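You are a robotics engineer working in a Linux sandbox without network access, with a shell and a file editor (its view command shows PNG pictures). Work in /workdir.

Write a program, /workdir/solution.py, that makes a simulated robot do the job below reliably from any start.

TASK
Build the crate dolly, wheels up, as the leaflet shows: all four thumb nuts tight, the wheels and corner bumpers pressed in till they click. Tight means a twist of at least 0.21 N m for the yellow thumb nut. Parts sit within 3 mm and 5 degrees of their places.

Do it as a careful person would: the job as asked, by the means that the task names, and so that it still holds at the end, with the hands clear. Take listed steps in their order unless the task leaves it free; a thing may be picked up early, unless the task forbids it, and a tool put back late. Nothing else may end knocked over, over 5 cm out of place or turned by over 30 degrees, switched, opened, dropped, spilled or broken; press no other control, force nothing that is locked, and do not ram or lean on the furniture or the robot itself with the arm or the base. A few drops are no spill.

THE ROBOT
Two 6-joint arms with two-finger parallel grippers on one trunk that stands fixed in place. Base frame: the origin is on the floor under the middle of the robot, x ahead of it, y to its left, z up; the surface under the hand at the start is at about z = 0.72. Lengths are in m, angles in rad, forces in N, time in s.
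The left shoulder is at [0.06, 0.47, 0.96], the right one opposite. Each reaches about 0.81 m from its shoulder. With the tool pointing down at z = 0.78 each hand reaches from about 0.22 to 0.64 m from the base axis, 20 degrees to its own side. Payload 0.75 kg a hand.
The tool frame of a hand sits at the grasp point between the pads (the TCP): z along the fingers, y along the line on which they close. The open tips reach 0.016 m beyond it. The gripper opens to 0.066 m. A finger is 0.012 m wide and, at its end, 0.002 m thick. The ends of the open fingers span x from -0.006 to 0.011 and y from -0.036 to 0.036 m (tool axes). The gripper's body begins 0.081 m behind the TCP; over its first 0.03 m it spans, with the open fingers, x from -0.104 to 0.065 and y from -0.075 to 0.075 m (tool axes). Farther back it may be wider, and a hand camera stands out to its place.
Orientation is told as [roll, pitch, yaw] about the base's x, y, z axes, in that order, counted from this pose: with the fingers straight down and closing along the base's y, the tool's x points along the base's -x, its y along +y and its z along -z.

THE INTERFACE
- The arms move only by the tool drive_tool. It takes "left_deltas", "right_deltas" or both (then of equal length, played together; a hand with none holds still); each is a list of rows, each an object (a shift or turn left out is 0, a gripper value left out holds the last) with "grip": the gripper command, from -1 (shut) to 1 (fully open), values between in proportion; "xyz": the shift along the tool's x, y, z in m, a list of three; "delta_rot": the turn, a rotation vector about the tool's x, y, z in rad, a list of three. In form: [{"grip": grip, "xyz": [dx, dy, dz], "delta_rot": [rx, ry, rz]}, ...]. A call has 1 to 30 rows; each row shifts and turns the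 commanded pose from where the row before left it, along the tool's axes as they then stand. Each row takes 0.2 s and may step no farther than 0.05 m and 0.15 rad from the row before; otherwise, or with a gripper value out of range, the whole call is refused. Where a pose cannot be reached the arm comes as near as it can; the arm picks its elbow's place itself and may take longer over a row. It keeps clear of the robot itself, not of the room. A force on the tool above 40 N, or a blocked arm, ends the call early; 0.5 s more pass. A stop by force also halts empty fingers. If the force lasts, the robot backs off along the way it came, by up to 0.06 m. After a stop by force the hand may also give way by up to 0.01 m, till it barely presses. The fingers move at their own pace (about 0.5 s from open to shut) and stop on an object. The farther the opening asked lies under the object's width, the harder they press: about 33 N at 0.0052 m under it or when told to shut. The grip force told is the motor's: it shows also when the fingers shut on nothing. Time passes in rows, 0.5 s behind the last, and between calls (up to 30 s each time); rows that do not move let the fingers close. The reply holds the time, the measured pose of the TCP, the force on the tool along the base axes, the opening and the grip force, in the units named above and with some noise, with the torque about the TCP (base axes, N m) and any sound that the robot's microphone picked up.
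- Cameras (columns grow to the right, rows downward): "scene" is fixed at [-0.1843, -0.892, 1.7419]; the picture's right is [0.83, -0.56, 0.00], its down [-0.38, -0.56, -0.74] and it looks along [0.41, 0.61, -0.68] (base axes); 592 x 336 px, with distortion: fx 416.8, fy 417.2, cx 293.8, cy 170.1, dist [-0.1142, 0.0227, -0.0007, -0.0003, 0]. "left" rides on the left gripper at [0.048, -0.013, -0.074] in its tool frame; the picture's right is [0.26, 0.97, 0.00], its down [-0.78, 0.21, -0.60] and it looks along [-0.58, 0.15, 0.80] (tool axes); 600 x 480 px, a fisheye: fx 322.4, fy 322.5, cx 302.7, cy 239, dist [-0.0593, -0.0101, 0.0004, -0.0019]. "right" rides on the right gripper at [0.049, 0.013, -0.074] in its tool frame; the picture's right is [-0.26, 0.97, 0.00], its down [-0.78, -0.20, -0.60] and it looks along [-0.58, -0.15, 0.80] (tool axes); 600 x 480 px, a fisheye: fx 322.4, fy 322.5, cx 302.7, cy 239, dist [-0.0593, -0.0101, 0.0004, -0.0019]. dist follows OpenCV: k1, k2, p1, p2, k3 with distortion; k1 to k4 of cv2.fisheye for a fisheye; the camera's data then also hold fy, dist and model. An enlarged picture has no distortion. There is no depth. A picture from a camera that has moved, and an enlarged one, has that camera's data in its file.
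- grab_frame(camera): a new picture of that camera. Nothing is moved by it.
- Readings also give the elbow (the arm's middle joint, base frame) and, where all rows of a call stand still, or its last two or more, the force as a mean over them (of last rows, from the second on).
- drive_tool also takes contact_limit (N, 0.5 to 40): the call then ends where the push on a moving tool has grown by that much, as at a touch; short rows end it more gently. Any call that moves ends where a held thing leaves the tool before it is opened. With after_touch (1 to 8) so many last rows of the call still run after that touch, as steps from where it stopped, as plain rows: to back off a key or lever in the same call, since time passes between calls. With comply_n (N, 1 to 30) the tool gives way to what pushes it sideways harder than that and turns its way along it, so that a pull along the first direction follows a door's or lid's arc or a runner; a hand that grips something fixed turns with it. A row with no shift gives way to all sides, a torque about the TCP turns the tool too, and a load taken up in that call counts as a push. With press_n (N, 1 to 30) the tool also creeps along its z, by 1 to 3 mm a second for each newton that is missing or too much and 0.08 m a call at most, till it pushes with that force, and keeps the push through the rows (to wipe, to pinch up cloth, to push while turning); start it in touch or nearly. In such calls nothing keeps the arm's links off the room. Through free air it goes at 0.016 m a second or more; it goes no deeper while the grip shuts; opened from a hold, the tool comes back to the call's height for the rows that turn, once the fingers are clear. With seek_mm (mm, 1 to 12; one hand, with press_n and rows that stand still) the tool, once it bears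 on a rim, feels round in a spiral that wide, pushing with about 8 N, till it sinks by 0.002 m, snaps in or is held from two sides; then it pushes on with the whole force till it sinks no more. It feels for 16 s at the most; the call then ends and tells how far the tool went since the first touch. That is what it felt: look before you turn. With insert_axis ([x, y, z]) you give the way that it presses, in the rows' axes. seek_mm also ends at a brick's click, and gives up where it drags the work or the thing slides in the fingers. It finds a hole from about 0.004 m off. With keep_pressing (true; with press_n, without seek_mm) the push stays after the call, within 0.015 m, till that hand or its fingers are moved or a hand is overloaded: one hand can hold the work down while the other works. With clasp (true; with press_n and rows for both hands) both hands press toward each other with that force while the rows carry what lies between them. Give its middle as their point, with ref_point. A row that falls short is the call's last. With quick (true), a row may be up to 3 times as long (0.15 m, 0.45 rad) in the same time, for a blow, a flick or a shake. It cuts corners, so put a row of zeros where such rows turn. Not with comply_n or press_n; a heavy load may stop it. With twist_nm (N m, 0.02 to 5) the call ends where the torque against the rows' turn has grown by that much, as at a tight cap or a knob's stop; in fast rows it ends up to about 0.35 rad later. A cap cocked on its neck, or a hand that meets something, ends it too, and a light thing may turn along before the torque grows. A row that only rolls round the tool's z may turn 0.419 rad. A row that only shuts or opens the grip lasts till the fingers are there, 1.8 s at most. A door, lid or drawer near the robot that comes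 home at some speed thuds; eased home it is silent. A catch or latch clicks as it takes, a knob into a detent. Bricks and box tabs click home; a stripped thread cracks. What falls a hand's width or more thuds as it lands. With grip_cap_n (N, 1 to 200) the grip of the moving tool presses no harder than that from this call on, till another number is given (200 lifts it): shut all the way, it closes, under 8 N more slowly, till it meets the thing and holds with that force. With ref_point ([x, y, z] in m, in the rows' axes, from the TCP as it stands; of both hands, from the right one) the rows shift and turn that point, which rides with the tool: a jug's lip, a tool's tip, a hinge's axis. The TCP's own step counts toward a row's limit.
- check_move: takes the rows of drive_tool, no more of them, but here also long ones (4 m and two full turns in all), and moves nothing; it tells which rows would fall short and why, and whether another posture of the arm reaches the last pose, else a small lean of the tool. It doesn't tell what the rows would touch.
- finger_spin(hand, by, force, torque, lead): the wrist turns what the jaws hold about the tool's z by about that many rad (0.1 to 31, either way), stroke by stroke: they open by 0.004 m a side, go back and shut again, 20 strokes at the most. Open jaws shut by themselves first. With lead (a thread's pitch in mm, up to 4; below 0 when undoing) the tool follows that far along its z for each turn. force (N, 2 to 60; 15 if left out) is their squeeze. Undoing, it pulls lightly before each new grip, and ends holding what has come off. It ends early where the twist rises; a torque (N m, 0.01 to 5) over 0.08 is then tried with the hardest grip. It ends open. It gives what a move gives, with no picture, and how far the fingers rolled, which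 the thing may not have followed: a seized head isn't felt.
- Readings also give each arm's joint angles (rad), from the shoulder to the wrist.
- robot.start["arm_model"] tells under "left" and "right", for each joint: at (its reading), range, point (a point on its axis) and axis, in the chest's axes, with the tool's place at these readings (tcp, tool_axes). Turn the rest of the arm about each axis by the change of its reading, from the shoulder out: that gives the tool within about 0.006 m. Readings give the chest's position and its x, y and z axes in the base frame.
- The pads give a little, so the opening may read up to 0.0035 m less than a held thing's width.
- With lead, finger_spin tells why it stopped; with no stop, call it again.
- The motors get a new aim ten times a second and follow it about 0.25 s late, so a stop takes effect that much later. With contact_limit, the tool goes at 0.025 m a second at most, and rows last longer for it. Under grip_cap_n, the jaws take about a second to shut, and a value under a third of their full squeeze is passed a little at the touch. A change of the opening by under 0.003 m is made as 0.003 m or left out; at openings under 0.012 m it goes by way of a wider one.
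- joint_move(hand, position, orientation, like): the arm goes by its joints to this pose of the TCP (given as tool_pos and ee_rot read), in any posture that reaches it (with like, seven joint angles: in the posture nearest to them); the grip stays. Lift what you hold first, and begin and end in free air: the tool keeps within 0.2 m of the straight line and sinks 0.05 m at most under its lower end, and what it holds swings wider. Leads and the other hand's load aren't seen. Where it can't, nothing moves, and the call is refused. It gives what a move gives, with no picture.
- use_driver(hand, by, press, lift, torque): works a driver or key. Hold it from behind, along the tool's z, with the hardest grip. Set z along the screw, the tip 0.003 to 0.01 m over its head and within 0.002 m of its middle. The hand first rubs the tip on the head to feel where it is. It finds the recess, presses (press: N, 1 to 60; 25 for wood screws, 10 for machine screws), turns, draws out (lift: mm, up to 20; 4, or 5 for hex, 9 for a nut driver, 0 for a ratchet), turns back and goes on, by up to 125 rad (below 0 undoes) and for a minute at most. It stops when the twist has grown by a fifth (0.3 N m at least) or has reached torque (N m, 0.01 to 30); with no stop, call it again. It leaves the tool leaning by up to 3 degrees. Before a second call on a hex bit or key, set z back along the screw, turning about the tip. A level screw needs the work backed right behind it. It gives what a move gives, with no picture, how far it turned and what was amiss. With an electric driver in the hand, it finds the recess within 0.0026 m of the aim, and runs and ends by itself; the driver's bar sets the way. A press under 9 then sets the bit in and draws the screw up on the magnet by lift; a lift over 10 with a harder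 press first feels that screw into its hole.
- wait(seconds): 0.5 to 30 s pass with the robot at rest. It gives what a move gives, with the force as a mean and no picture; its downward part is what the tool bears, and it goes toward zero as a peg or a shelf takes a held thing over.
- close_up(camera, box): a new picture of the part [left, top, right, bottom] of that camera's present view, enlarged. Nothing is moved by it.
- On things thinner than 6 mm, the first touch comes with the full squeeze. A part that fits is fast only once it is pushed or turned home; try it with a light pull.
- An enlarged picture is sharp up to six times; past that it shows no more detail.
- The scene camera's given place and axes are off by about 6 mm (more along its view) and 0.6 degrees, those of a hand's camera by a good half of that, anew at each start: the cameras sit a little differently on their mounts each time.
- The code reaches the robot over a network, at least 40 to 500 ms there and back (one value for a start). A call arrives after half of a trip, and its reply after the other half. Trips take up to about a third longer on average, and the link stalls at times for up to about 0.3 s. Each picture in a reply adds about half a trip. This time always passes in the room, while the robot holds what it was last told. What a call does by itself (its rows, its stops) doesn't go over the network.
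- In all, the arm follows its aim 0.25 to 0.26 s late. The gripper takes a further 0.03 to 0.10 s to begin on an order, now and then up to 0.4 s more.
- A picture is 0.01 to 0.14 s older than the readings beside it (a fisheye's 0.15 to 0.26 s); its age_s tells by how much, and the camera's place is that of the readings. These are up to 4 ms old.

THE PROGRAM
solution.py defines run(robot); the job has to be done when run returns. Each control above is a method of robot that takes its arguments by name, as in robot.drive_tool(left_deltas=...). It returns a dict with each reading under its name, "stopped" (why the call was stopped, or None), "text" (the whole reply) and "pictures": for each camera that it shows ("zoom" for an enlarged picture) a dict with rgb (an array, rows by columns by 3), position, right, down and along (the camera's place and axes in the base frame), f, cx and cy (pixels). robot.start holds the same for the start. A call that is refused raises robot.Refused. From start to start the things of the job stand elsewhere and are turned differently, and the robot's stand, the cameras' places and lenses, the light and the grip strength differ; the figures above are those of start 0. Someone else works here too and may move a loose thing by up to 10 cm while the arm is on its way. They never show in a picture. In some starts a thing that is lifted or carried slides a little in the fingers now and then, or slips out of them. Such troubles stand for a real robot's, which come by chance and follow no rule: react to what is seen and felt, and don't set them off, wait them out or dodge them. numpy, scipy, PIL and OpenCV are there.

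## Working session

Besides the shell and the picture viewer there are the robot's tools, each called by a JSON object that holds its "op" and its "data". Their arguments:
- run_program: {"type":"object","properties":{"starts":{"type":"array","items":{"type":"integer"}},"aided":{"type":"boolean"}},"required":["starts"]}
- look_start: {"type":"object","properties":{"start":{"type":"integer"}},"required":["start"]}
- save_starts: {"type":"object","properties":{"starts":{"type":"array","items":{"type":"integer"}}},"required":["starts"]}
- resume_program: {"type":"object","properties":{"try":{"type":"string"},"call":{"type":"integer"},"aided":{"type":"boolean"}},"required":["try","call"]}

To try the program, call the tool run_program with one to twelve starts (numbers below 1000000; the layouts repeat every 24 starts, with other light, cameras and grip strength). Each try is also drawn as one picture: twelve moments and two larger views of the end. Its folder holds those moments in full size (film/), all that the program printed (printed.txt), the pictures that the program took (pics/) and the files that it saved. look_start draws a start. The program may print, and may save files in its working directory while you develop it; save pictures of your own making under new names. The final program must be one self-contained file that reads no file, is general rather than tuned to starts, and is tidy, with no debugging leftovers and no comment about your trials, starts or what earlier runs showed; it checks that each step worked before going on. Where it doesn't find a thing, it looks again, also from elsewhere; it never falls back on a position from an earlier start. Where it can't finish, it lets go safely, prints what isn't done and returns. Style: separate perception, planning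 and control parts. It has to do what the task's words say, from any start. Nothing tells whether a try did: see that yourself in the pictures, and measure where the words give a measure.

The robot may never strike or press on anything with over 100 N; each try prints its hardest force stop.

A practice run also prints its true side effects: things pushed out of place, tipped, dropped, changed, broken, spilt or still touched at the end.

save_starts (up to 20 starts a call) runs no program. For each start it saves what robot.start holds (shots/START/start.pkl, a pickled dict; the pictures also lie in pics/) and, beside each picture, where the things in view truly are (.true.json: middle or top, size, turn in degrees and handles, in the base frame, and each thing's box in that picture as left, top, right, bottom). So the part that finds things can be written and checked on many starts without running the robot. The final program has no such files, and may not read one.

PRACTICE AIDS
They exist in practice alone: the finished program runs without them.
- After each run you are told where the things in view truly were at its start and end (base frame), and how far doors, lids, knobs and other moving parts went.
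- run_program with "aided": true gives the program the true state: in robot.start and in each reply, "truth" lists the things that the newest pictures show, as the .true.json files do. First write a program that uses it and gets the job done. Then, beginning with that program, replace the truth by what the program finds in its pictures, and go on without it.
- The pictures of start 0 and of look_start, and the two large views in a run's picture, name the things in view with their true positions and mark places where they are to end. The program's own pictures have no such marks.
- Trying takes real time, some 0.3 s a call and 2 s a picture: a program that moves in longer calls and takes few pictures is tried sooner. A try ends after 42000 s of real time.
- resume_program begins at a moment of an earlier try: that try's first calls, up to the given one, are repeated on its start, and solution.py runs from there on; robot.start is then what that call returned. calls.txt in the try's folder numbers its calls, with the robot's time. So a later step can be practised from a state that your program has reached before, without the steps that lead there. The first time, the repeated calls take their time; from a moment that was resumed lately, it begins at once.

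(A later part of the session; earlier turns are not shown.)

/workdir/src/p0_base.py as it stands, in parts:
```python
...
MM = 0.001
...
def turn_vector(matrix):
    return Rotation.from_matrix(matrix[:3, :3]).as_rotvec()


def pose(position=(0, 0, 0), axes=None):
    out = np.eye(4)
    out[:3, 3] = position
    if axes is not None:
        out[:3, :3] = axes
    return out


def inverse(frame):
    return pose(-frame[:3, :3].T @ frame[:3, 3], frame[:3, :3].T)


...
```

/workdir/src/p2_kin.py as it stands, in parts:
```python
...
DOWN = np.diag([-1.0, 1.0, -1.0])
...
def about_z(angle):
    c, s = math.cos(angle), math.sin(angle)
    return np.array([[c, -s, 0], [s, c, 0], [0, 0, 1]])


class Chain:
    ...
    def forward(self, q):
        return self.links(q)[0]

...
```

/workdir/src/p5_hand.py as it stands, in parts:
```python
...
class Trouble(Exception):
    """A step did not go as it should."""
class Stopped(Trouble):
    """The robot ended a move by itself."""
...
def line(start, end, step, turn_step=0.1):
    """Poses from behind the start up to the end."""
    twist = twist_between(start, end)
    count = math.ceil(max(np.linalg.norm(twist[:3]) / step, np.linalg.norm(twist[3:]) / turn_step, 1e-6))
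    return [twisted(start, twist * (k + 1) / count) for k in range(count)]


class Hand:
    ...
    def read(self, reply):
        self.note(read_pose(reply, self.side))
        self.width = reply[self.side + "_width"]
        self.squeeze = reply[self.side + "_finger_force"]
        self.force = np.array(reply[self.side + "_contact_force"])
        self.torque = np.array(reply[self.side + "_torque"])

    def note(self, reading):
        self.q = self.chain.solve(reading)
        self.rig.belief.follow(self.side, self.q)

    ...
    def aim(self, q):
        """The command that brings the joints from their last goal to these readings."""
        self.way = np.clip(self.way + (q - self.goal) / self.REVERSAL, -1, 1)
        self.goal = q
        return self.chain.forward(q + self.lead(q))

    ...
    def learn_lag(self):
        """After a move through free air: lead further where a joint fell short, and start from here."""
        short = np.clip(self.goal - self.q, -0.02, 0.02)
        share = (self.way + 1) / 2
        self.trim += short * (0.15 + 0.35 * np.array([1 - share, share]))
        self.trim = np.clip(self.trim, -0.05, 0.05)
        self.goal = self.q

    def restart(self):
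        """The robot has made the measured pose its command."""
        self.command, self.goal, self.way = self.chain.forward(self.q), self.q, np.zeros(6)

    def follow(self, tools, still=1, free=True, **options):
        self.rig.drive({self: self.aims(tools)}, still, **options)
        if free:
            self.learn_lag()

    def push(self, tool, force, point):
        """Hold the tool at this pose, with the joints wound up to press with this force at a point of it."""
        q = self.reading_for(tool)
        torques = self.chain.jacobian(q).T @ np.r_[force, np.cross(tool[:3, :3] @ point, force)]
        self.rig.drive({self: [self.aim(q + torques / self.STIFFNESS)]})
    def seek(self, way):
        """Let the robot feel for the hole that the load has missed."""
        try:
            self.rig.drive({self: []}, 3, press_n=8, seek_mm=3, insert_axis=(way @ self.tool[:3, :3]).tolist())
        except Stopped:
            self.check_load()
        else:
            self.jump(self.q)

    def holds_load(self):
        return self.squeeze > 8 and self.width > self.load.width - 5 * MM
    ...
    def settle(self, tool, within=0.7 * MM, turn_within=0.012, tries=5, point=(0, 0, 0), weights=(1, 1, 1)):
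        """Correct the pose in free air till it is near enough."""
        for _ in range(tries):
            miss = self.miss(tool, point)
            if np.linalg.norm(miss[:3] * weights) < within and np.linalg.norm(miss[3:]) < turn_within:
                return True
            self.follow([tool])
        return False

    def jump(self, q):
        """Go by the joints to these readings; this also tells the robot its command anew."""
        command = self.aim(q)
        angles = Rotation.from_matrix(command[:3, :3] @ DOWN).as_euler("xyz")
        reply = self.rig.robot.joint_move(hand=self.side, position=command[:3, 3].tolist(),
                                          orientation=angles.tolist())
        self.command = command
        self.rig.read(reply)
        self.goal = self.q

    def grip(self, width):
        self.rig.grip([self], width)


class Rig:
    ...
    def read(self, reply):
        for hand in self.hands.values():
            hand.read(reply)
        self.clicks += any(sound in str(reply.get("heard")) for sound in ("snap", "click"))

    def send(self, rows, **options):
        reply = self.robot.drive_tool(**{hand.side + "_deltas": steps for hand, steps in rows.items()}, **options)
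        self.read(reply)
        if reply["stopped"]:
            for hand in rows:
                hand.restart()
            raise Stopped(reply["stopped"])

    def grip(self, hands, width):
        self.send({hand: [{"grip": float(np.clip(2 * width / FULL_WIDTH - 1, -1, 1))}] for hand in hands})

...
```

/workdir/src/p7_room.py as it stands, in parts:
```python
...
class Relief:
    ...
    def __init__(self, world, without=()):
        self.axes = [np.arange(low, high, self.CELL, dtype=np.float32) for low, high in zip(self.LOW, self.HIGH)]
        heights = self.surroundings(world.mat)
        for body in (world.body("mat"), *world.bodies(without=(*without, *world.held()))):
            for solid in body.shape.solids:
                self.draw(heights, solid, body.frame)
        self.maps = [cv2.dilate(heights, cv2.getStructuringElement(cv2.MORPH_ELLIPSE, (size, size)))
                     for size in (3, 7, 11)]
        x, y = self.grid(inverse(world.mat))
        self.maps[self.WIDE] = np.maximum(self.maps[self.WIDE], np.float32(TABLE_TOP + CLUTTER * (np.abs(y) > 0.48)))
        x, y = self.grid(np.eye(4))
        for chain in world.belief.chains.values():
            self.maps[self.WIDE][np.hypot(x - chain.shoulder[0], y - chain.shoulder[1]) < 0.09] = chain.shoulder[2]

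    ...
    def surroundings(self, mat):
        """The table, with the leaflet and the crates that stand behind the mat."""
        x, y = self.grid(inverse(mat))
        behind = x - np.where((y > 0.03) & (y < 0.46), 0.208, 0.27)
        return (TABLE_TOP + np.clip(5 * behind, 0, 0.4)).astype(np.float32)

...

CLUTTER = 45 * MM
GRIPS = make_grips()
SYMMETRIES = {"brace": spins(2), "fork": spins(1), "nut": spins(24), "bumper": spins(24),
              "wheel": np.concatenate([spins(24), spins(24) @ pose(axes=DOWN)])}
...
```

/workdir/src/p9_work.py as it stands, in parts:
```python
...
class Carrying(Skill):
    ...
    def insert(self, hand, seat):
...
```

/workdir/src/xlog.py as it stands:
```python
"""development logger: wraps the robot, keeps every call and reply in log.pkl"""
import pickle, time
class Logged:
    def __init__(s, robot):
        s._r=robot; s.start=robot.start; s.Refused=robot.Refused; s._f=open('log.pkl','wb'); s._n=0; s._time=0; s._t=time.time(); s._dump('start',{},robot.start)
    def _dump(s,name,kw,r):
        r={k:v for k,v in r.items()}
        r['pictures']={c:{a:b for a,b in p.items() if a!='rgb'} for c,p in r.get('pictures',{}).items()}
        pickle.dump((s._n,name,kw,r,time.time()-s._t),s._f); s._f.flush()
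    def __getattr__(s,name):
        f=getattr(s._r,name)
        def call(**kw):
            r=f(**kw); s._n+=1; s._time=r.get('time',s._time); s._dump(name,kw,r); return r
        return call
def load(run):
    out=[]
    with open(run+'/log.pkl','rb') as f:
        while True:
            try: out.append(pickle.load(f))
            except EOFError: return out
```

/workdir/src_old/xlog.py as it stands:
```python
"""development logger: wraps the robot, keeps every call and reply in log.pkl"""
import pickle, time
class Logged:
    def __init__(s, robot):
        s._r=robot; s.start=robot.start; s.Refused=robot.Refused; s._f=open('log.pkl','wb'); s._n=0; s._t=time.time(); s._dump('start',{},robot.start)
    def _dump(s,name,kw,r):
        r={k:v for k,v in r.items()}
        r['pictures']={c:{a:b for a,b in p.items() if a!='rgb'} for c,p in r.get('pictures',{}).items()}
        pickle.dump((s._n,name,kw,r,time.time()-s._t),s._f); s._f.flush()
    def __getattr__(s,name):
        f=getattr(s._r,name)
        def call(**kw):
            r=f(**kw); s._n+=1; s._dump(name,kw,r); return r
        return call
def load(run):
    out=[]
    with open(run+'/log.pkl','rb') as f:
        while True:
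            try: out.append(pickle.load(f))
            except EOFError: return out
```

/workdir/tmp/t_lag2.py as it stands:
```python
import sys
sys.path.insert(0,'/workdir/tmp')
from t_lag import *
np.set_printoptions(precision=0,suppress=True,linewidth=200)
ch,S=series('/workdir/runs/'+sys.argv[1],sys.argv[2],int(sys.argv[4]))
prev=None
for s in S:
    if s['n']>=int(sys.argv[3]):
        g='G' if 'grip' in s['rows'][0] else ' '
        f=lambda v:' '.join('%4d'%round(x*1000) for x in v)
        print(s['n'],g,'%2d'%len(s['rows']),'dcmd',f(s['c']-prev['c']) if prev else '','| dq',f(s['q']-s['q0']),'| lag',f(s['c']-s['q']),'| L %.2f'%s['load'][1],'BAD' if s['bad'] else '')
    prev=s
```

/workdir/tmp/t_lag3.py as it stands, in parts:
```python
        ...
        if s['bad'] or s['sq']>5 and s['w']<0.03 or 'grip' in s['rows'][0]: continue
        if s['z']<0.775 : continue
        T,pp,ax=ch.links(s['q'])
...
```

```bash
cd /workdir && sed -i "s/        if s\['z'\]<0.775 : continue/        if s['z']<0.775 or s['n']<{0:241,1:371,2:216,3:171,4:60,5:9999}[k*2+(side=='right')]: continue/" tmp/t_lag3.py && python3 tmp/t_lag3.py; python3 tmp/t_lag2.py 018_start0 right 611 660
```

```text
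j 0 21 old rms 7.7 per arm [  4.1   0.2  -9.1   0.1 -17.2]
     1 L w w|L| [-0.2  0.  -1.5  0. ] rms 6.8 within arm 4.5
     +ox oy [-0.2  0.  -1.5  0.   0.   0. ] rms 6.8 within arm 4.5
     +speed [ -1.3   0.    5.4   0.    0.    0.  -13.2  -0. ] rms 5.1 within arm 3.6
j 1 44 old rms 18.4 per arm [ 7.3 25.1 21.8  5.6 20.8]
     1 L w w|L| [ 29.9 -50.7  22.4  -8.6] rms 9.1 within arm 4.7
     +ox oy [ 19.1 -36.2  18.8  -1.6  -5.3  -1.5] rms 8.8 within arm 4.0
     +speed [ 22.2 -38.3  33.2 -16.1  -4.8  -2.1  -5.   -6.7] rms 8.4 within arm 4.0
j 2 34 old rms 22.3 per arm [16.4 25.2 -8.2 11.2]
     1 L w w|L| [  37.9  -37.9  108.7 -134.3] rms 15.6 within arm 14.4
     +ox oy [ 160.7 -212.4  142.3 -175.1   11.6  -10.5] rms 14.0 within arm 13.3
     +speed [ 189.7 -258.7  155.4 -189.9   16.7  -12.3  -26.5    9.8] rms 13.0 within arm 12.2
j 3 16 old rms 12.5 per arm [ 3.5 -6.1 17.1 -2.2 24. ]
     1 L w w|L| [  4.  -20.6  -1.5  35.2] rms 11.8 within arm 7.2
     +ox oy [  4.8 -27.   -4.6  91.3  -6.3  12.8] rms 8.0 within arm 6.8
     +speed [  5.  -51.   -9.6  84.7  -9.   13.3  -9.5   6.6] rms 7.8 within arm 6.9
j 4 44 old rms 20.9 per arm [-15.1 -17.5  12.2 -10.9   8. ]
     1 L w w|L| [-12.4  28.    2.1  45.7] rms 16.1 within arm 13.7
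     +ox oy [-13.   38.1   2.1  32.3  -1.5  -2.9] rms 16.0 within arm 13.7
     +speed [-13.6  40.9   1.1  36.9  -2.   -3.2  -6.7   5.4] rms 15.8 within arm 13.6
j 5 113 old rms 6.1 per arm [ -4.1  -4.1 -11.9  -2.3]
     1 L w w|L| [-3.   0.   2.4  0. ] rms 4.8 within arm 6.7
     +ox oy [-3.4  0.   2.3 -0.  38.7 27.4] rms 4.6 within arm 5.8
     +speed [-3.5  0.   3.1  0.  39.9 26.8 -0.3 -0.6] rms 4.6 within arm 5.8
612 G  1 dcmd    0    0    0    0    0    0 | dq   -2    0   -9   -1    4    1 | lag   12   14    2  -22  -11   13 | L 0.26 
615   11 dcmd  333  557  104  -29 -431   83 | dq  349  542  118  -29 -431   87 | lag   -4   29  -12  -23  -12    8 | L 0.41 
617    4 dcmd   -2   83   32   -9 -105   -5 | dq    0   83   18   -2 -103   -8 | lag   -6   29    2  -29  -14   11 | L 0.42 
619    2 dcmd   -4   22  -25   -6  -12    1 | dq    1   19   -9   -4  -19   -5 | lag  -10   32  -14  -31   -6   17 | L 0.43 
620    2 dcmd   -4    2   -3   -4    7    4 | dq   -1    6  -10   -8   10   13 | lag  -12   27   -8  -27   -9    9 | L 0.43 
621    2 dcmd   -3  -30   18    1   -4   -3 | dq   -4   -9    4    2   -2   -4 | lag  -12    6    6  -28  -10   10 | L 0.43 
622    5 dcmd   -1   72  -19   -2  -41    2 | dq   -3   52   -5   -1  -38   -5 | lag  -10   27   -8  -30  -13   17 | L 0.44 
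623 G  1 dcmd    0    0    0    0    0    0 | dq   -1    1   -1    0   -1    0 | lag   -9   26   -7  -30  -12   17 | L 0.44 
624    5 dcmd   -1 -128   12   14  107   -8 | dq    1 -110    9    3  105    2 | lag  -11    7   -4  -19  -10    7 | L 0.42 
625   30 dcmd  583  352 -905 -136  337 -1487 | dq  572  337 -901 -151  334 -1475 | lag    0   23   -8   -4   -7   -5 | L 0.72 
626    9 dcmd   58  196 -324  -29   73 -440 | dq   57  202 -333  -31   86 -439 | lag    1   16    2   -2  -20   -5 | L 0.82 
628    4 dcmd    6   33   19   -5  -63   18 | dq    5   32    7   -5  -65   13 | lag    1   17   14   -1  -17   -1 | L 0.82 
630    2 dcmd    2  -27   13    8  -13    7 | dq    1    0    2    6   -5    0 | lag    2  -10   25    0  -25    6 | L 0.82 
631    2 dcmd    1   -8    9    4   -4   -2 | dq    1   -1    7    3   -6    3 | lag    2  -18   27    2  -23    1 | L 0.82 
632    2 dcmd    0    0    5    3   -1   -3 | dq   -1   -2   15    7  -10    1 | lag    3  -16   18   -3  -15   -3 | L 0.82 
633    2 dcmd    1   15  -30   -8   12   -4 | dq    1    1  -16   -9   13   -4 | lag    2   -2    5   -2  -16   -2 | L 0.82 
634    2 dcmd    0   -5   30    9   -9   -2 | dq    1   -1   21    1  -13    1 | lag    2   -6   14    7  -12   -5 | L 0.82 
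635    2 dcmd   -2   13  -25    3    7   -2 | dq    1    1  -12    9    7   -3 | lag   -1    6    1    1  -12   -4 | L 0.82 
636    8 dcmd   -1   34   27  -18  -30    7 | dq    3   14   10  -17  -22    8 | lag   -5   25   18    0  -20   -5 | L 0.82 
638    1 dcmd    8  -44    5  -11    7    3 | dq    1   -5   10   -3   -7    2 | lag    2  -14   14   -8   -7   -4 | L 0.82 
639 G  1 dcmd    0    0    0    0    0    0 | dq    0   -4    3   -3    1   -1 | lag    2  -10   10   -5   -8   -2 | L 0.82 
640    6 dcmd   -1  -64  -27   10   68  -18 | dq   -1  -53  -25    4   75  -13 | lag    2  -20    8    1  -15   -7 | L 0.81 
642 G  1 dcmd    0    0    0    0    0    0 | dq    1   -1    0   -1    0    1 | lag    1  -19    8    3  -15   -8 | L 0.81 
643    8 dcmd  -88  119 -213  232  235 -421 | dq  -88   83 -204  238  229 -425 | lag    1   17    0   -4  -10   -4 | L 0.84 
645    4 dcmd   12   33   55  -16  -75   -2 | dq   11   37   33  -14  -63   -3 | lag    3   14   22   -6  -21   -3 | L 0.84 
647    5 dcmd   -2   24    9   14  -36   -1 | dq    1   20   17    9  -40   -2 | lag    0   17   13    0  -17   -3 | L 0.84 
648    2 dcmd   -5    1  -21   -3    3    0 | dq   -2    1   -9   -1    0    1 | lag   -4   17    1   -2  -15   -3 | L 0.85 
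649    2 dcmd    0    0   13    3    2    0 | dq    1    0    2   -2    0    0 | lag   -5   18   12    2  -13   -3 | L 0.85 
650 G  1 dcmd    0    0    0    0    0    0 | dq   -1    0    1    3   -1    0 | lag   -4   18   12   -1  -12   -3 | L 0.85 
651   30 dcmd   -9  -25   -9    0    1 4107 | dq   -8    5   -7   -2   -2 4102 | lag   -5  -13    9    1  -10    1 | L 0.85 
652    6 dcmd    6   -7   15    1   -8  687 | dq    1   -5   11    1   -1  685 | lag    0  -15   13    1  -17    3 | L 0.85 
653 G  1 dcmd    0    0    0    0    0    0 | dq    0   -1    1    1   -1    8 | lag    0  -14   13    0  -16   -6 | L 0.85 
654   30 dcmd   11    6  -17    3   11 -4109 | dq    9    6  -22    3   13 -4106 | lag    1  -15   17    0  -17   -9 | L 0.85 
655    6 dcmd   -6   -8   16    0   -8 -688 | dq   -1   -6   13    0   -6 -688 | lag   -4  -17   20   -1  -19   -9 | L 0.85 
657    2 dcmd   -3   -1    3   -5    0    2 | dq   -4   -4    8    0   -4   -6 | lag   -2  -14   15   -6  -15   -1 | L 0.85 
658    2 dcmd    6   36  -17   -7    6    1 | dq    1    4   -5   -7    2    4 | lag    3   18    4   -6  -11   -4 | L 0.85 
659    2 dcmd    1   -5   16   11    1   -1 | dq    4    1    2    5    2    4 | lag    0   11   18   -1  -12   -9 | L 0.85 
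```

```bash
cd /workdir && cat > tmp/t_ck.py <<'EOF'
import sys,glob,pickle
sys.path.insert(0,'/workdir/src')
from p10_job import *
np.set_printoptions(precision=1,suppress=True,linewidth=200)
steps={int(l.split()[0]):l.strip()[:70] for l in open(f'/workdir/runs/{sys.argv[1]}/x.txt') if ' STEP' in l}
for f in sorted(glob.glob(f'/workdir/runs/{sys.argv[1]}/s*.pkl'))[:40]:
    j=pickle.load(open(f,'rb')); D=inverse(j.world.mat)@j.world.deck
    print(f[-8:-4],D[:3,3]*1000,turn_vector(D)*1000,steps.get(int(f[-8:-4])))
EOF
python3 tmp/t_ck.py 018_start1; python3 tmp/t_ck.py 018_start0 | tail -n +7 | head -12;  grep " turn " runs/018_start1/x.txt | awk '$5>16' | cut -c1-80
```

```text
0034 [40.5  0.2 15.7] [ 0.   1.2 -0.3] 34 STEP carry right brace [-133.8 -172.2    9.7] grip 0 cost 1.5 to ne
0062 [40.4  0.9 16. ] [-0.3  0.1  1.4] 62 STEP carry right brace [-134.4  172.3    9.5] grip 3 cost 1.7 to fa
0091 [43.5  2.5 15.9] [-0.2  2.1  7.1] 91 STEP carry right fork [ -54.4 -258.5    1. ] grip 0 cost 0.9 to far
0116 [41.9  1.7 16. ] [0.4 5.5 2.4] 116 STEP carry left fork [-54.9 257.9   0.5] grip 0 cost 1.4 to near l
0147 [41.6  1.4 15.8] [-0.4 -1.3  4.5] 147 STEP carry right fork [  73.1 -258.6   -0. ] grip 0 cost 2.4 to ne
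0188 [41.8  1.5 16.1] [-1.5 -2.1  3.3] 188 STEP carry left fork [ 71.4 257.8   1. ] grip 3 cost 3.8 to far le
0221 [43.7 -0.3 15.9] [-1.   2.7  3.7] 221 STEP carry right nut [ 103.3 -449.1   -6.7] grip 1 cost 0.1 to far
0249 [43.2  0.7 15.9] [-4.6  0.7 -1.9] 249 STEP fasten right nut far right cost 0.5
0332 [41.2  1.8 15.4] [-3.5  3.9  2. ] 332 STEP carry left nut [-40.5 323.5  -1. ] grip 1 cost 1.2 to near le
0361 [42.7  1.4 15.6] [ 1.  -0.5  4.6] 361 STEP fasten right nut near left cost 0.6
0455 [40.8  8.4 15.6] [ 0.6 -1.4 -5.1] 455 STEP carry right nut [ -64.5 -325.5   -1. ] grip 1 cost 1.2 to nea
0485 [41.1  7.7 15.7] [-1.7 -0.5 -8. ] 485 STEP fasten right nut near right cost 0.0
0492 [40.6  7.3 15.8] [-2.5 -0.5 -7.4] 492 STEP fasten right nut near right cost 1.0
0588 [40.2  9.  16. ] [-0.9 -3.2 -8.8] 588 STEP Shift(station=(-0.05, 0.055))
0617 [-50.2  50.9  20.1] [ 0.2 35.1 -3.5] 617 STEP carry left nut [-122.8  378.1   -1.8] grip 7 cost 0.3 to far 
0642 [-49.5  51.8  19.9] [-2.2 33.2 -0.6] 642 STEP fasten left nut far left cost 0.9
0723 [-47.7  50.7  20.1] [ 1.7 39.6  1. ] 723 STEP fasten left nut far left cost 2.1
0739 [-47.4  50.5  20.1] [ 4.8 43.5  1.9] 739 STEP carry right wheel [  16.1 -328.7   24.3] grip 0 cost 0.0 to f
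0762 [-48.1  50.5  20.3] [ 3.6 42.  -1.8] None
0773 [-70.2  53.8  21.1] [  -3.2   35.9 -114. ] 773 STEP carry right wheel [-13.  -60.4  24.6] grip 37 cost 1.0 to far
0800 [-69.8  54.3  20.9] [  -3.2   37.5 -114.6] 800 STEP fasten right wheel far right cost 0.0
0810 [-69.8  54.3  21. ] [  -4.1   38.3 -114.6] 810 STEP carry left wheel [164.2 335.6  17.7] grip 10 cost 8.9 to far 
0839 [-70.   52.9  21.3] [   0.4   36.8 -113.6] 839 STEP fasten left wheel far left cost 0.0
0850 [-69.9  53.1  21.3] [  -0.1   37.4 -113.4] 850 STEP carry right wheel [ 104.  -315.2   20.7] grip 28 cost 9.2 to 
0214 [39.7  0.5 15.8] [ 0.3 -0.8  1.7] 214 STEP carry left nut [-192.2  166.6   -7.4] grip 0 cost 1.0 to near
0256 [39.3  0.8 15.8] [ 1.8 -3.6 -0.4] 256 STEP fasten left nut near left cost 0.0
0348 [33.4  2.9 16.1] [ 4.1  3.3 15.2] 348 STEP carry right nut [ -65.1 -324.7   -1. ] grip 1 cost 1.2 to nea
0376 [32.8  2.1 16.1] [ 4.7  4.7 21.4] 376 STEP fasten right nut near right cost 0.0
0462 [29.7 -3.3 16.1] [-1.6 -2.9 24.8] 462 STEP Shift(station=(-0.05, 0.022))
0493 [-50.1  22.8  19.1] [-1.3 26.7  4.6] 493 STEP carry left nut [ 14.1 457.9  -8.1] grip 0 cost 0.0 to far lef
0522 [-50.4  22.5  19.3] [ 2.5 34.4  7.6] 522 STEP fasten left nut far left cost 0.0
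0611 [-47.5  19.7  19.6] [ 3.3 38.9  7.2] 611 STEP carry right nut [-145.9 -394.8   -1.9] grip 7 cost 0.4 to far
0641 [-46.8  20.1  19.9] [-2.1 36.9 -2.1] 641 STEP fasten right nut far right cost 0.0
0735 [-45.4  20.3  20. ] [ -2.1  39.4 -14.5] 735 STEP carry right wheel [  15.3 -328.7   24.7] grip 0 cost 0.0 to f
0766 [-50.9  21.9  20.1] [  1.3  45.7 -41. ] 766 STEP carry left wheel [168.1 370.2  19. ] grip 10 cost 8.4 to far 
0795 [-53.3  19.7  20.1] [  3.8  38.  -70.1] 795 STEP fasten left wheel far left cost 0.0
329   turn 2.40 lag 47 Mz 0.43 [19.7 12.4  0.9] 28.30
442   turn 2.40 lag 21 Mz 0.22 [13.6 17.6 -5.3] 28.10
451   turn -2.10 lag 39 Mz 0.36 [-11.1 -17.5   4. ] 28.30
452   turn -2.00 lag 50 Mz 0.49 [ -8.5 -13.6   3. ] 28.30
584   turn 1.80 lag 18 Mz 0.09 [11.3  9.6 -8.5] 28.30
585   turn 2.10 lag 48 Mz 0.41 [  7.4   6.6 -10.9] 28.30
720   turn 2.40 lag 52 Mz 0.40 [ 11.7 -11.7  -4.7] 28.50
734   turn -2.10 lag 33 Mz 0.25 [-9.3  8.7  3.7] 28.80
735   turn -2.00 lag 22 Mz 0.10 [-14.   14.1   3.2] 28.30
736   turn -1.90 lag 46 Mz 0.31 [-12.   13.    1.9] 28.10
```

```bash
cd /workdir && cp -r src src_018 && python3 - <<'EOF'
import re
def sub(f,a,b,n=1):
    s=open(f).read(); assert s.count(a)>=1,(f,a); open(f,'w').write(s.replace(a,b) if n==0 else s.replace(a,b,n))
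f='src/xlog.py'
sub(f,"        def call(**kw):\n","        def call(**kw):\n            if time.time()-s._t>s._limit: raise SystemExit('wall time')\n")
sub(f,"s._t=time.time();","s._t=time.time(); s._limit=7500;")
f='src/p5_hand.py'
sub(f,"""        self.width = reply[self.side + "_width"]
""","""        self.joints = reply[self.side + "_joint angles"]
        self.width = reply[self.side + "_width"]
""")
sub(f,"""        short = np.clip(self.goal - self.q, -0.02, 0.02)
        share = (self.way + 1) / 2
        self.trim += short * (0.15 + 0.35 * np.array([1 - share, share]))
        self.trim = np.clip(self.trim, -0.05, 0.05)
        self.goal = self.q

    def restart(self):
        \"\"\"The robot has made the measured pose its command.\"\"\"
        self.command, self.goal, self.way = self.chain.forward(self.q), self.q, np.zeros(6)
""","""        short = np.clip(self.goal - self.q, -0.02, 0.02)
        share = (self.way + 1) / 2
        self.trim += short * (0.15 + 0.35 * np.array([1 - share, share]))
        self.trim = np.clip(self.trim, -0.035, 0.035)
        self.goal = self.q

    def restart(self):
        \"\"\"Tell the robot to stay as it is: after a stop or a shortfall it has changed its command.\"\"\"
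        self.goal, self.way = self.q, np.zeros(6)
        command = self.aim(self.q)
        angles = Rotation.from_matrix(command[:3, :3] @ DOWN).as_euler("xyz")
        try:
            self.rig.read(self.rig.robot.joint_move(hand=self.side, position=command[:3, 3].tolist(),
                                                    orientation=angles.tolist(), like=list(self.joints)))
        except self.rig.robot.Refused:
            note("RESTART REFUSED")  #D
            command = self.chain.forward(self.q)
        self.command, self.goal = command, self.q
""")
sub(f,"""        else:
            self.jump(self.q)
""","""        else:
            self.restart()

    def roll(self, angle):
        \"\"\"Turn the last joint alone.\"\"\"
        count = math.ceil(abs(angle) / 0.41)
        self.command = self.command @ pose(axes=about_z(angle))
        self.goal = self.goal + angle * np.eye(6)[5]
        self.rig.send({self: [{"delta_rot": [0.0, 0.0, angle / count]}] * count + [{}]})
""")
s=open(f).read()
a=s.index("    def jump(self, q):"); b=s.index("    def grip(self, width):")
open(f,'w').write(s[:a]+s[b:])
sub(f,"""        for _ in range(tries):
            miss = self.miss(tool, point)
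            if np.linalg.norm(miss[:3] * weights) < within and np.linalg.norm(miss[3:]) < turn_within:
                return True
            self.follow([tool])
        return False
""","""        for attempt in range(tries + 1):
            miss = self.miss(tool, point)
            if np.linalg.norm(miss[:3] * weights) < within and np.linalg.norm(miss[3:]) < turn_within:
                return
            if attempt > 1 and np.linalg.norm(miss[:3]) > 5 * MM + within:
                self.trim *= 0
                raise Trouble("something is in the way of the hand")
            if attempt < tries:
                self.follow([tool])
""")
sub(f,"""        if reply["stopped"]:
            for hand in rows:
                hand.restart()
            raise Stopped(reply["stopped"])
""","""        if reply["stopped"] or "out of reach" in reply["text"]:
            note("STOP", [line for line in reply["text"].split("\\n") if "out of reach" in line or line.startswith("stopped")])  #D
            fell_short = max(np.abs(hand.goal - hand.q).max() for hand in rows) > 0.08
            for hand in rows:
                hand.restart()
            if reply["stopped"] or fell_short:
                raise Stopped(reply["stopped"] or "the arm cannot go there")
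""")
f='src/p7_room.py'
sub(f,"""        heights = self.surroundings(world.mat)
""","""        heights = self.surroundings(world.mat)
        heights[self.axes[0] < TRUNK_FRONT] = TRUNK_TOP
""")
sub(f,"CLUTTER = 45 * MM\n","CLUTTER = 45 * MM\nTRUNK_FRONT, TRUNK_TOP = 0.177, 0.842\n")
EOF
cat tmp/t_plan.py
```

```text
import sys; sys.path.insert(0,'/workdir/src')
from replay import *
from p8_plan import *
from truth import truth
OFF={0:(0,0),2:(0,0),9:(0,0),11:(0,0),17:(0,0),1:(0,-.05),4:(0,.05),20:(0,.05),13:(0,-.1),3:(.05,.05),7:(.05,.05),12:(.05,.05),15:(.05,.05),16:(.05,.05),21:(.05,0),23:(.05,0),8:(.05,-.05),22:(.05,-.05),6:(.05,-.1),5:(.1,.05),14:(.1,.05),18:(.1,.1),19:(.1,-.05),10:(.1,-.1)}
def setup(lay,off=None):
    r,rig,w,s,frames=replay('017_start24'); o=OFF[lay] if off is None else off
    M=pose((.441+o[0],-.03+o[1],.726)); rig.belief.frames['mat']=M; rig.belief.frames['deck']=M@DECK_HOME
    _,parts=pickle.load(open(f'/workdir/tmp/layout{lay}.pkl','rb'))
    for y in (-.172,.172): w.parts.append(Part('brace','mat',pose((BLOCK_X,y,BLOCK_HEIGHT)),.8))
    for k,F in parts:
        if k=='brace' or (k!='wheel' and F[2,2]<.7) or F[0,3]+.441+OFF[lay][0]<.243: continue
        w.parts.append(Part(k,'mat',F,.8))
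    return rig,w
def lean(T): return math.degrees(math.acos(-T[2,2]))
def sim(lay,off=None):
    rig,w=setup(lay,off); P=Planner(rig.hands,w); out=[]; t=time.time(); at={s:tool_pose(0,0,(.3,.5*g,.95)) for s,g in (('left',1),('right',-1))}
    out.append(str([len(w.loose(k)) for k in KINDS])); rises=[]
    def go(h,T):
        r=route(h,at[h.side],T,Relief(w)); at[h.side]=T
        if r is None: out.append('NOROUTE')
        elif h.load: rises.append(max(x[2,3] for x in r))
    for n in range(70):
        stages=w.stages()
        if not stages: break
        if not w.loose(stages[0][0].kind) and not any(s.part for s in stages[0]):
            out.append('MISSING '+stages[0][0].kind)
            for s in stages[0]: s.done=True
            continue
        st=P.next_step(stages)
        if st is None:
            out.append('STUCK '+stages[0][0].kind+str([s.name for s in stages[0]])+str([(p.local[:3,3]*1000).round() for p in w.loose(stages[0][0].kind)]))
            for s in stages[0]: s.done=True
        elif isinstance(st,Shift): rig.belief.frames['deck']=w.mat@resting_deck(st.station); out.append('<<%d,%d>>'%tuple(np.round(np.array(st.station)*1000)))
        elif isinstance(st,Fasten): st.seat.done=True; out.append('f%s%d'%(st.hand.side[0],round(lean(w.deck@st.tool))))
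        else:
            h,p=st.hand,st.part; T=w.frame(p)@SYMMETRIES[p.kind][st.turn]@st.grip.tool; a=lean(T); go(h,shifted(T,HOVER*EZ))
            F=w.deck@st.seat.local if st.seat else w.carrier_frame(st.spot.carrier)@st.spot.local
            p.carrier=h.side; p.local=inverse(st.grip.tool); h.load=p; h.width=st.grip.width
            c=grip_costs(h,p.kind,F,Relief(w))[GRIPS[p.kind].index(st.grip)]; T=F@SYMMETRIES[p.kind][c.argmin()]@st.grip.tool; go(h,shifted(T,HOVER*EZ)); h.load=None
            if st.seat:
                w.put(p,F,'deck'); p.seat=st.seat; st.seat.part=p; st.seat.done=p.kind in('brace','fork'); d=''.join(x[0] for x in st.seat.name.split())
            else: w.put(p,F,st.spot.carrier); p.regrips+=1; d='@%s%d,%d'%(st.spot.carrier[0],*np.round(st.spot.local[:2,3]*1000))
            out.append('%s%s:%s%d/%d%s'%(h.side[0].upper(),p.kind[:2],d,round(a),round(lean(T)),'!%.0f'%st.cost if st.cost>6 else ''))
    print(lay,OFF[lay] if off is None else off,'%.0fs n%d top%.0f'%(time.time()-t,n,max(rises)*1000),' '.join(out),flush=True)
if __name__=='__main__':
    for a in sys.argv[1:]:
        a=a.split(':'); sim(int(a[0]),OFF[int(a[1])] if len(a)>1 else None)
```

```bash
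cd /workdir && wc -l src/*.py && cat src/p0_base.py src/p5_hand.py
```

```text
    23 src/dev.py
    34 src/devarm.py
    62 src/devfit.py
    27 src/devlog.py
    68 src/devparts.py
   106 src/devx.py
    80 src/p0_base.py
   152 src/p10_job.py
   138 src/p1_shape.py
   167 src/p1b_kit.py
    83 src/p2_kin.py
   292 src/p3_view.py
   115 src/p4_belief.py
   130 src/p4b_world.py
   213 src/p5_hand.py
   310 src/p6_sight.py
   159 src/p7_room.py
   363 src/p8_plan.py
   346 src/p9_work.py
    31 src/replay.py
    21 src/xlog.py
  2920 total
import math

import cv2
import numpy as np
from scipy.spatial import ConvexHull
from scipy.spatial.transform import Rotation
from devlog import note, show  #D

MM = 0.001
DEG = math.pi / 180
EX, EY, EZ = np.eye(3)


# ======================================================================
# Rigid motions
# ======================================================================

def unit(v):
    v = np.asarray(v, float)
    return v / np.maximum(np.linalg.norm(v, axis=-1, keepdims=True), 1e-12)


def distance(a, b):
    return float(np.linalg.norm(np.subtract(a, b)))


def turn(vector):
    return cv2.Rodrigues(np.array(vector, float))[0]


def turn_vector(matrix):
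    return Rotation.from_matrix(matrix[:3, :3]).as_rotvec()


def pose(position=(0, 0, 0), axes=None):
    out = np.eye(4)
    out[:3, 3] = position
    if axes is not None:
        out[:3, :3] = axes
    return out


def inverse(frame):
    return pose(-frame[:3, :3].T @ frame[:3, 3], frame[:3, :3].T)


def carry(frame, points):
    return np.asarray(points, float) @ frame[:3, :3].T + frame[:3, 3]


def shifted(frame, shift):
    return pose(frame[:3, 3] + shift, frame[:3, :3])


def twisted(frame, twist, pivot=None):
    """The frame turned by twist[3:] about the pivot, then shifted by twist[:3]."""
    pivot = frame[:3, 3] if pivot is None else pivot
    spin = turn(twist[3:])
    return pose(pivot + spin @ (frame[:3, 3] - pivot) + twist[:3], spin @ frame[:3, :3])


def twist_between(start, end):
    return np.r_[end[:3, 3] - start[:3, 3], turn_vector(end[:3, :3] @ start[:3, :3].T)]


def angle_between(a, b):
    return math.atan2(np.linalg.norm(np.cross(a, b)), np.dot(a, b))


def turn_onto(a, b):
    """The least rotation that takes direction a to direction b."""
    return turn(unit(np.cross(a, b)) * angle_between(a, b))


def wrapped(angle, period=2 * math.pi):
    return (angle + period / 2) % period - period / 2


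def ramp(value, low, high):
    return np.clip((value - low) / (high - low), 0, 1)
from p0_base import *
from p2_kin import *
from p1b_kit import *
from p4_belief import *
# ======================================================================
# Control: the arms
# ======================================================================

SIDES = ("left", "right")


class Trouble(Exception):
    """A step did not go as it should."""


class Stopped(Trouble):
    """The robot ended a move by itself."""


def read_pose(reply, side):
    axes = Rotation.from_euler("xyz", reply[side + "_ee_rot"]).as_matrix() @ DOWN
    return pose(reply[side + "_tool_pos"], axes)


def blend(start, end, share):
    return twisted(start, share * twist_between(start, end))


def line(start, end, step, turn_step=0.1):
    """Poses from behind the start up to the end."""
    twist = twist_between(start, end)
    count = math.ceil(max(np.linalg.norm(twist[:3]) / step, np.linalg.norm(twist[3:]) / turn_step, 1e-6))
    return [twisted(start, twist * (k + 1) / count) for k in range(count)]


class Hand:
    """One arm. Poses are true ones; the commands lead them by the joints' sag and friction."""

    SAG = np.array([[0, -2.5, 0, 0, 1.5, 0], [0, -28, -9, 0, 0, 0]]) * 1e-3
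    BAND = np.array([[2, 1.5, 5.5, 2, 2, 1.5], [0, 16.5, 0, 0, 0, 0]]) * 1e-3
    REVERSAL = 1.2e-3
    STIFFNESS = np.array([43, 265, 227, 10.4, 37, 10.4]) * 1.5

    def __init__(self, rig, side):
        self.rig, self.side = rig, side
        self.chain = rig.belief.chains[side]
        self.command = read_pose(rig.robot.start, side)
        self.way = np.zeros(6)
        self.trim = np.zeros((2, 6))
        self.mount = self.given_mount = None
        self.load, self.parked = None, False
        self.read(rig.robot.start)
        self.goal = self.q

    def read(self, reply):
        self.note(read_pose(reply, self.side))
        self.joints = reply[self.side + "_joint angles"]
        self.width = reply[self.side + "_width"]
        self.squeeze = reply[self.side + "_finger_force"]
        self.force = np.array(reply[self.side + "_contact_force"])
        self.torque = np.array(reply[self.side + "_torque"])

    def note(self, reading):
        self.q = self.chain.solve(reading)
        self.rig.belief.follow(self.side, self.q)

    @property
    def tool(self):
        return self.rig.belief.true_tool(self.side, self.q)

    def reading_for(self, tool):
        return self.rig.belief.reading_for(self.side, tool)

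    def lead(self, q):
        loads = self.chain.loads(q)
        sag, band = self.SAG[0] + self.SAG[1] * loads, self.BAND[0] + self.BAND[1] * np.abs(loads)
        share = (self.way + 1) / 2
        return sag + band * self.way + (1 - share) * self.trim[0] + share * self.trim[1]

    def aim(self, q):
        """The command that brings the joints from their last goal to these readings."""
        self.way = np.clip(self.way + (q - self.goal) / self.REVERSAL, -1, 1)
        self.goal = q
        return self.chain.forward(q + self.lead(q))

    def aims(self, tools):
        return [self.aim(self.reading_for(tool)) for tool in tools]

    def learn_lag(self):
        """After a move through free air: lead further where a joint fell short, and start from here."""
        short = np.clip(self.goal - self.q, -0.02, 0.02)
        share = (self.way + 1) / 2
        self.trim += short * (0.15 + 0.35 * np.array([1 - share, share]))
        self.trim = np.clip(self.trim, -0.035, 0.035)
        self.goal = self.q

    def restart(self):
        """Tell the robot to stay as it is: after a stop or a shortfall it has changed its command."""
        self.goal, self.way = self.q, np.zeros(6)
        command = self.aim(self.q)
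        angles = Rotation.from_matrix(command[:3, :3] @ DOWN).as_euler("xyz")
        try:
            self.rig.read(self.rig.robot.joint_move(hand=self.side, position=command[:3, 3].tolist(),
                                                    orientation=angles.tolist(), like=list(self.joints)))
        except self.rig.robot.Refused:
            note("RESTART REFUSED")  #D
            command = self.chain.forward(self.q)
        self.command, self.goal = command, self.q

    def follow(self, tools, still=1, free=True, **options):
        self.rig.drive({self: self.aims(tools)}, still, **options)
        if free:
            self.learn_lag()

    def push(self, tool, force, point):
        """Hold the tool at this pose, with the joints wound up to press with this force at a point of it."""
        q = self.reading_for(tool)
        torques = self.chain.jacobian(q).T @ np.r_[force, np.cross(tool[:3, :3] @ point, force)]
        self.rig.drive({self: [self.aim(q + torques / self.STIFFNESS)]})

    def seek(self, way):
        """Let the robot feel for the hole that the load has missed."""
        try:
            self.rig.drive({self: []}, 3, press_n=8, seek_mm=3, insert_axis=(way @ self.tool[:3, :3]).tolist())
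        except Stopped:
            self.check_load()
        else:
            self.restart()

    def roll(self, angle):
        """Turn the last joint alone."""
        count = math.ceil(abs(angle) / 0.41)
        self.command = self.command @ pose(axes=about_z(angle))
        self.goal = self.goal + angle * np.eye(6)[5]
        self.rig.send({self: [{"delta_rot": [0.0, 0.0, angle / count]}] * count + [{}]})

    def holds_load(self):
        return self.squeeze > 8 and self.width > self.load.width - 5 * MM

    def check_load(self):
        if not self.holds_load():
            raise Trouble(f"the {self.load.kind} has left the hand")

    def move(self, tool, step=0.02, turn_step=0.1, **options):
        start = self.rig.belief.true_tool(self.side, self.goal)
        self.follow(line(start, tool, step, turn_step), **options)

    def miss(self, tool, point=(0, 0, 0)):
        """The twist from where the tool is to this pose, taken at a point that rides with the tool."""
        return twist_between(self.tool @ pose(point), tool @ pose(point))

    def settle(self, tool, within=0.7 * MM, turn_within=0.012, tries=5, point=(0, 0, 0), weights=(1, 1, 1)):
        """Correct the pose in free air till it is near enough."""
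        for attempt in range(tries + 1):
            miss = self.miss(tool, point)
            if np.linalg.norm(miss[:3] * weights) < within and np.linalg.norm(miss[3:]) < turn_within:
                return
            if attempt > 1 and np.linalg.norm(miss[:3]) > 5 * MM + within:
                self.trim *= 0
                raise Trouble("something is in the way of the hand")
            if attempt < tries:
                self.follow([tool])

    def grip(self, width):
        self.rig.grip([self], width)


class Rig:
    """The robot with both arms."""

    ROWS = 30

    def __init__(self, robot):
        self.robot = robot
        chest = np.array(robot.start["chest position"])
        self.belief = Belief({side: Chain(chest + robot.start["arm_model"][side]["point"][1]) for side in SIDES})
        self.hands = {side: Hand(self, side) for side in SIDES}
        self.clicks = 0

    def read(self, reply):
        for hand in self.hands.values():
            hand.read(reply)
        self.clicks += any(sound in str(reply.get("heard")) for sound in ("snap", "click"))

    def send(self, rows, **options):
        reply = self.robot.drive_tool(**{hand.side + "_deltas": steps for hand, steps in rows.items()}, **options)
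        self.read(reply)
        if reply["stopped"] or "out of reach" in reply["text"]:
            note("STOP", [line for line in reply["text"].split("\n") if "out of reach" in line or line.startswith("stopped")])  #D
            fell_short = max(np.abs(hand.goal - hand.q).max() for hand in rows) > 0.08
            for hand in rows:
                hand.restart()
            if reply["stopped"] or fell_short:
                raise Stopped(reply["stopped"] or "the arm cannot go there")

    def grip(self, hands, width):
        self.send({hand: [{"grip": float(np.clip(2 * width / FULL_WIDTH - 1, -1, 1))}] for hand in hands})

    def drive(self, commands, still=1, **options):
        """Take the hands through lists of commanded poses of equal length."""
        rows = {hand: [] for hand in commands}
        for targets in zip(*commands.values()):
            count = max(len(line(hand.command, target, 0.045, 0.14)) for hand, target in zip(commands, targets))
            for hand, target in zip(commands, targets):
                start = hand.command
                for k in range(count):
                    after = blend(start, target, (k + 1) / count)
                    step = inverse(hand.command) @ after
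                    rows[hand].append({"xyz": step[:3, 3].tolist(), "delta_rot": turn_vector(step).tolist()})
                    hand.command = after
        rows = {hand: steps + [{}] * still for hand, steps in rows.items()}
        for first in range(0, len(next(iter(rows.values()))), self.ROWS):
            self.send({hand: steps[first:first + self.ROWS] for hand, steps in rows.items()}, **options)
```

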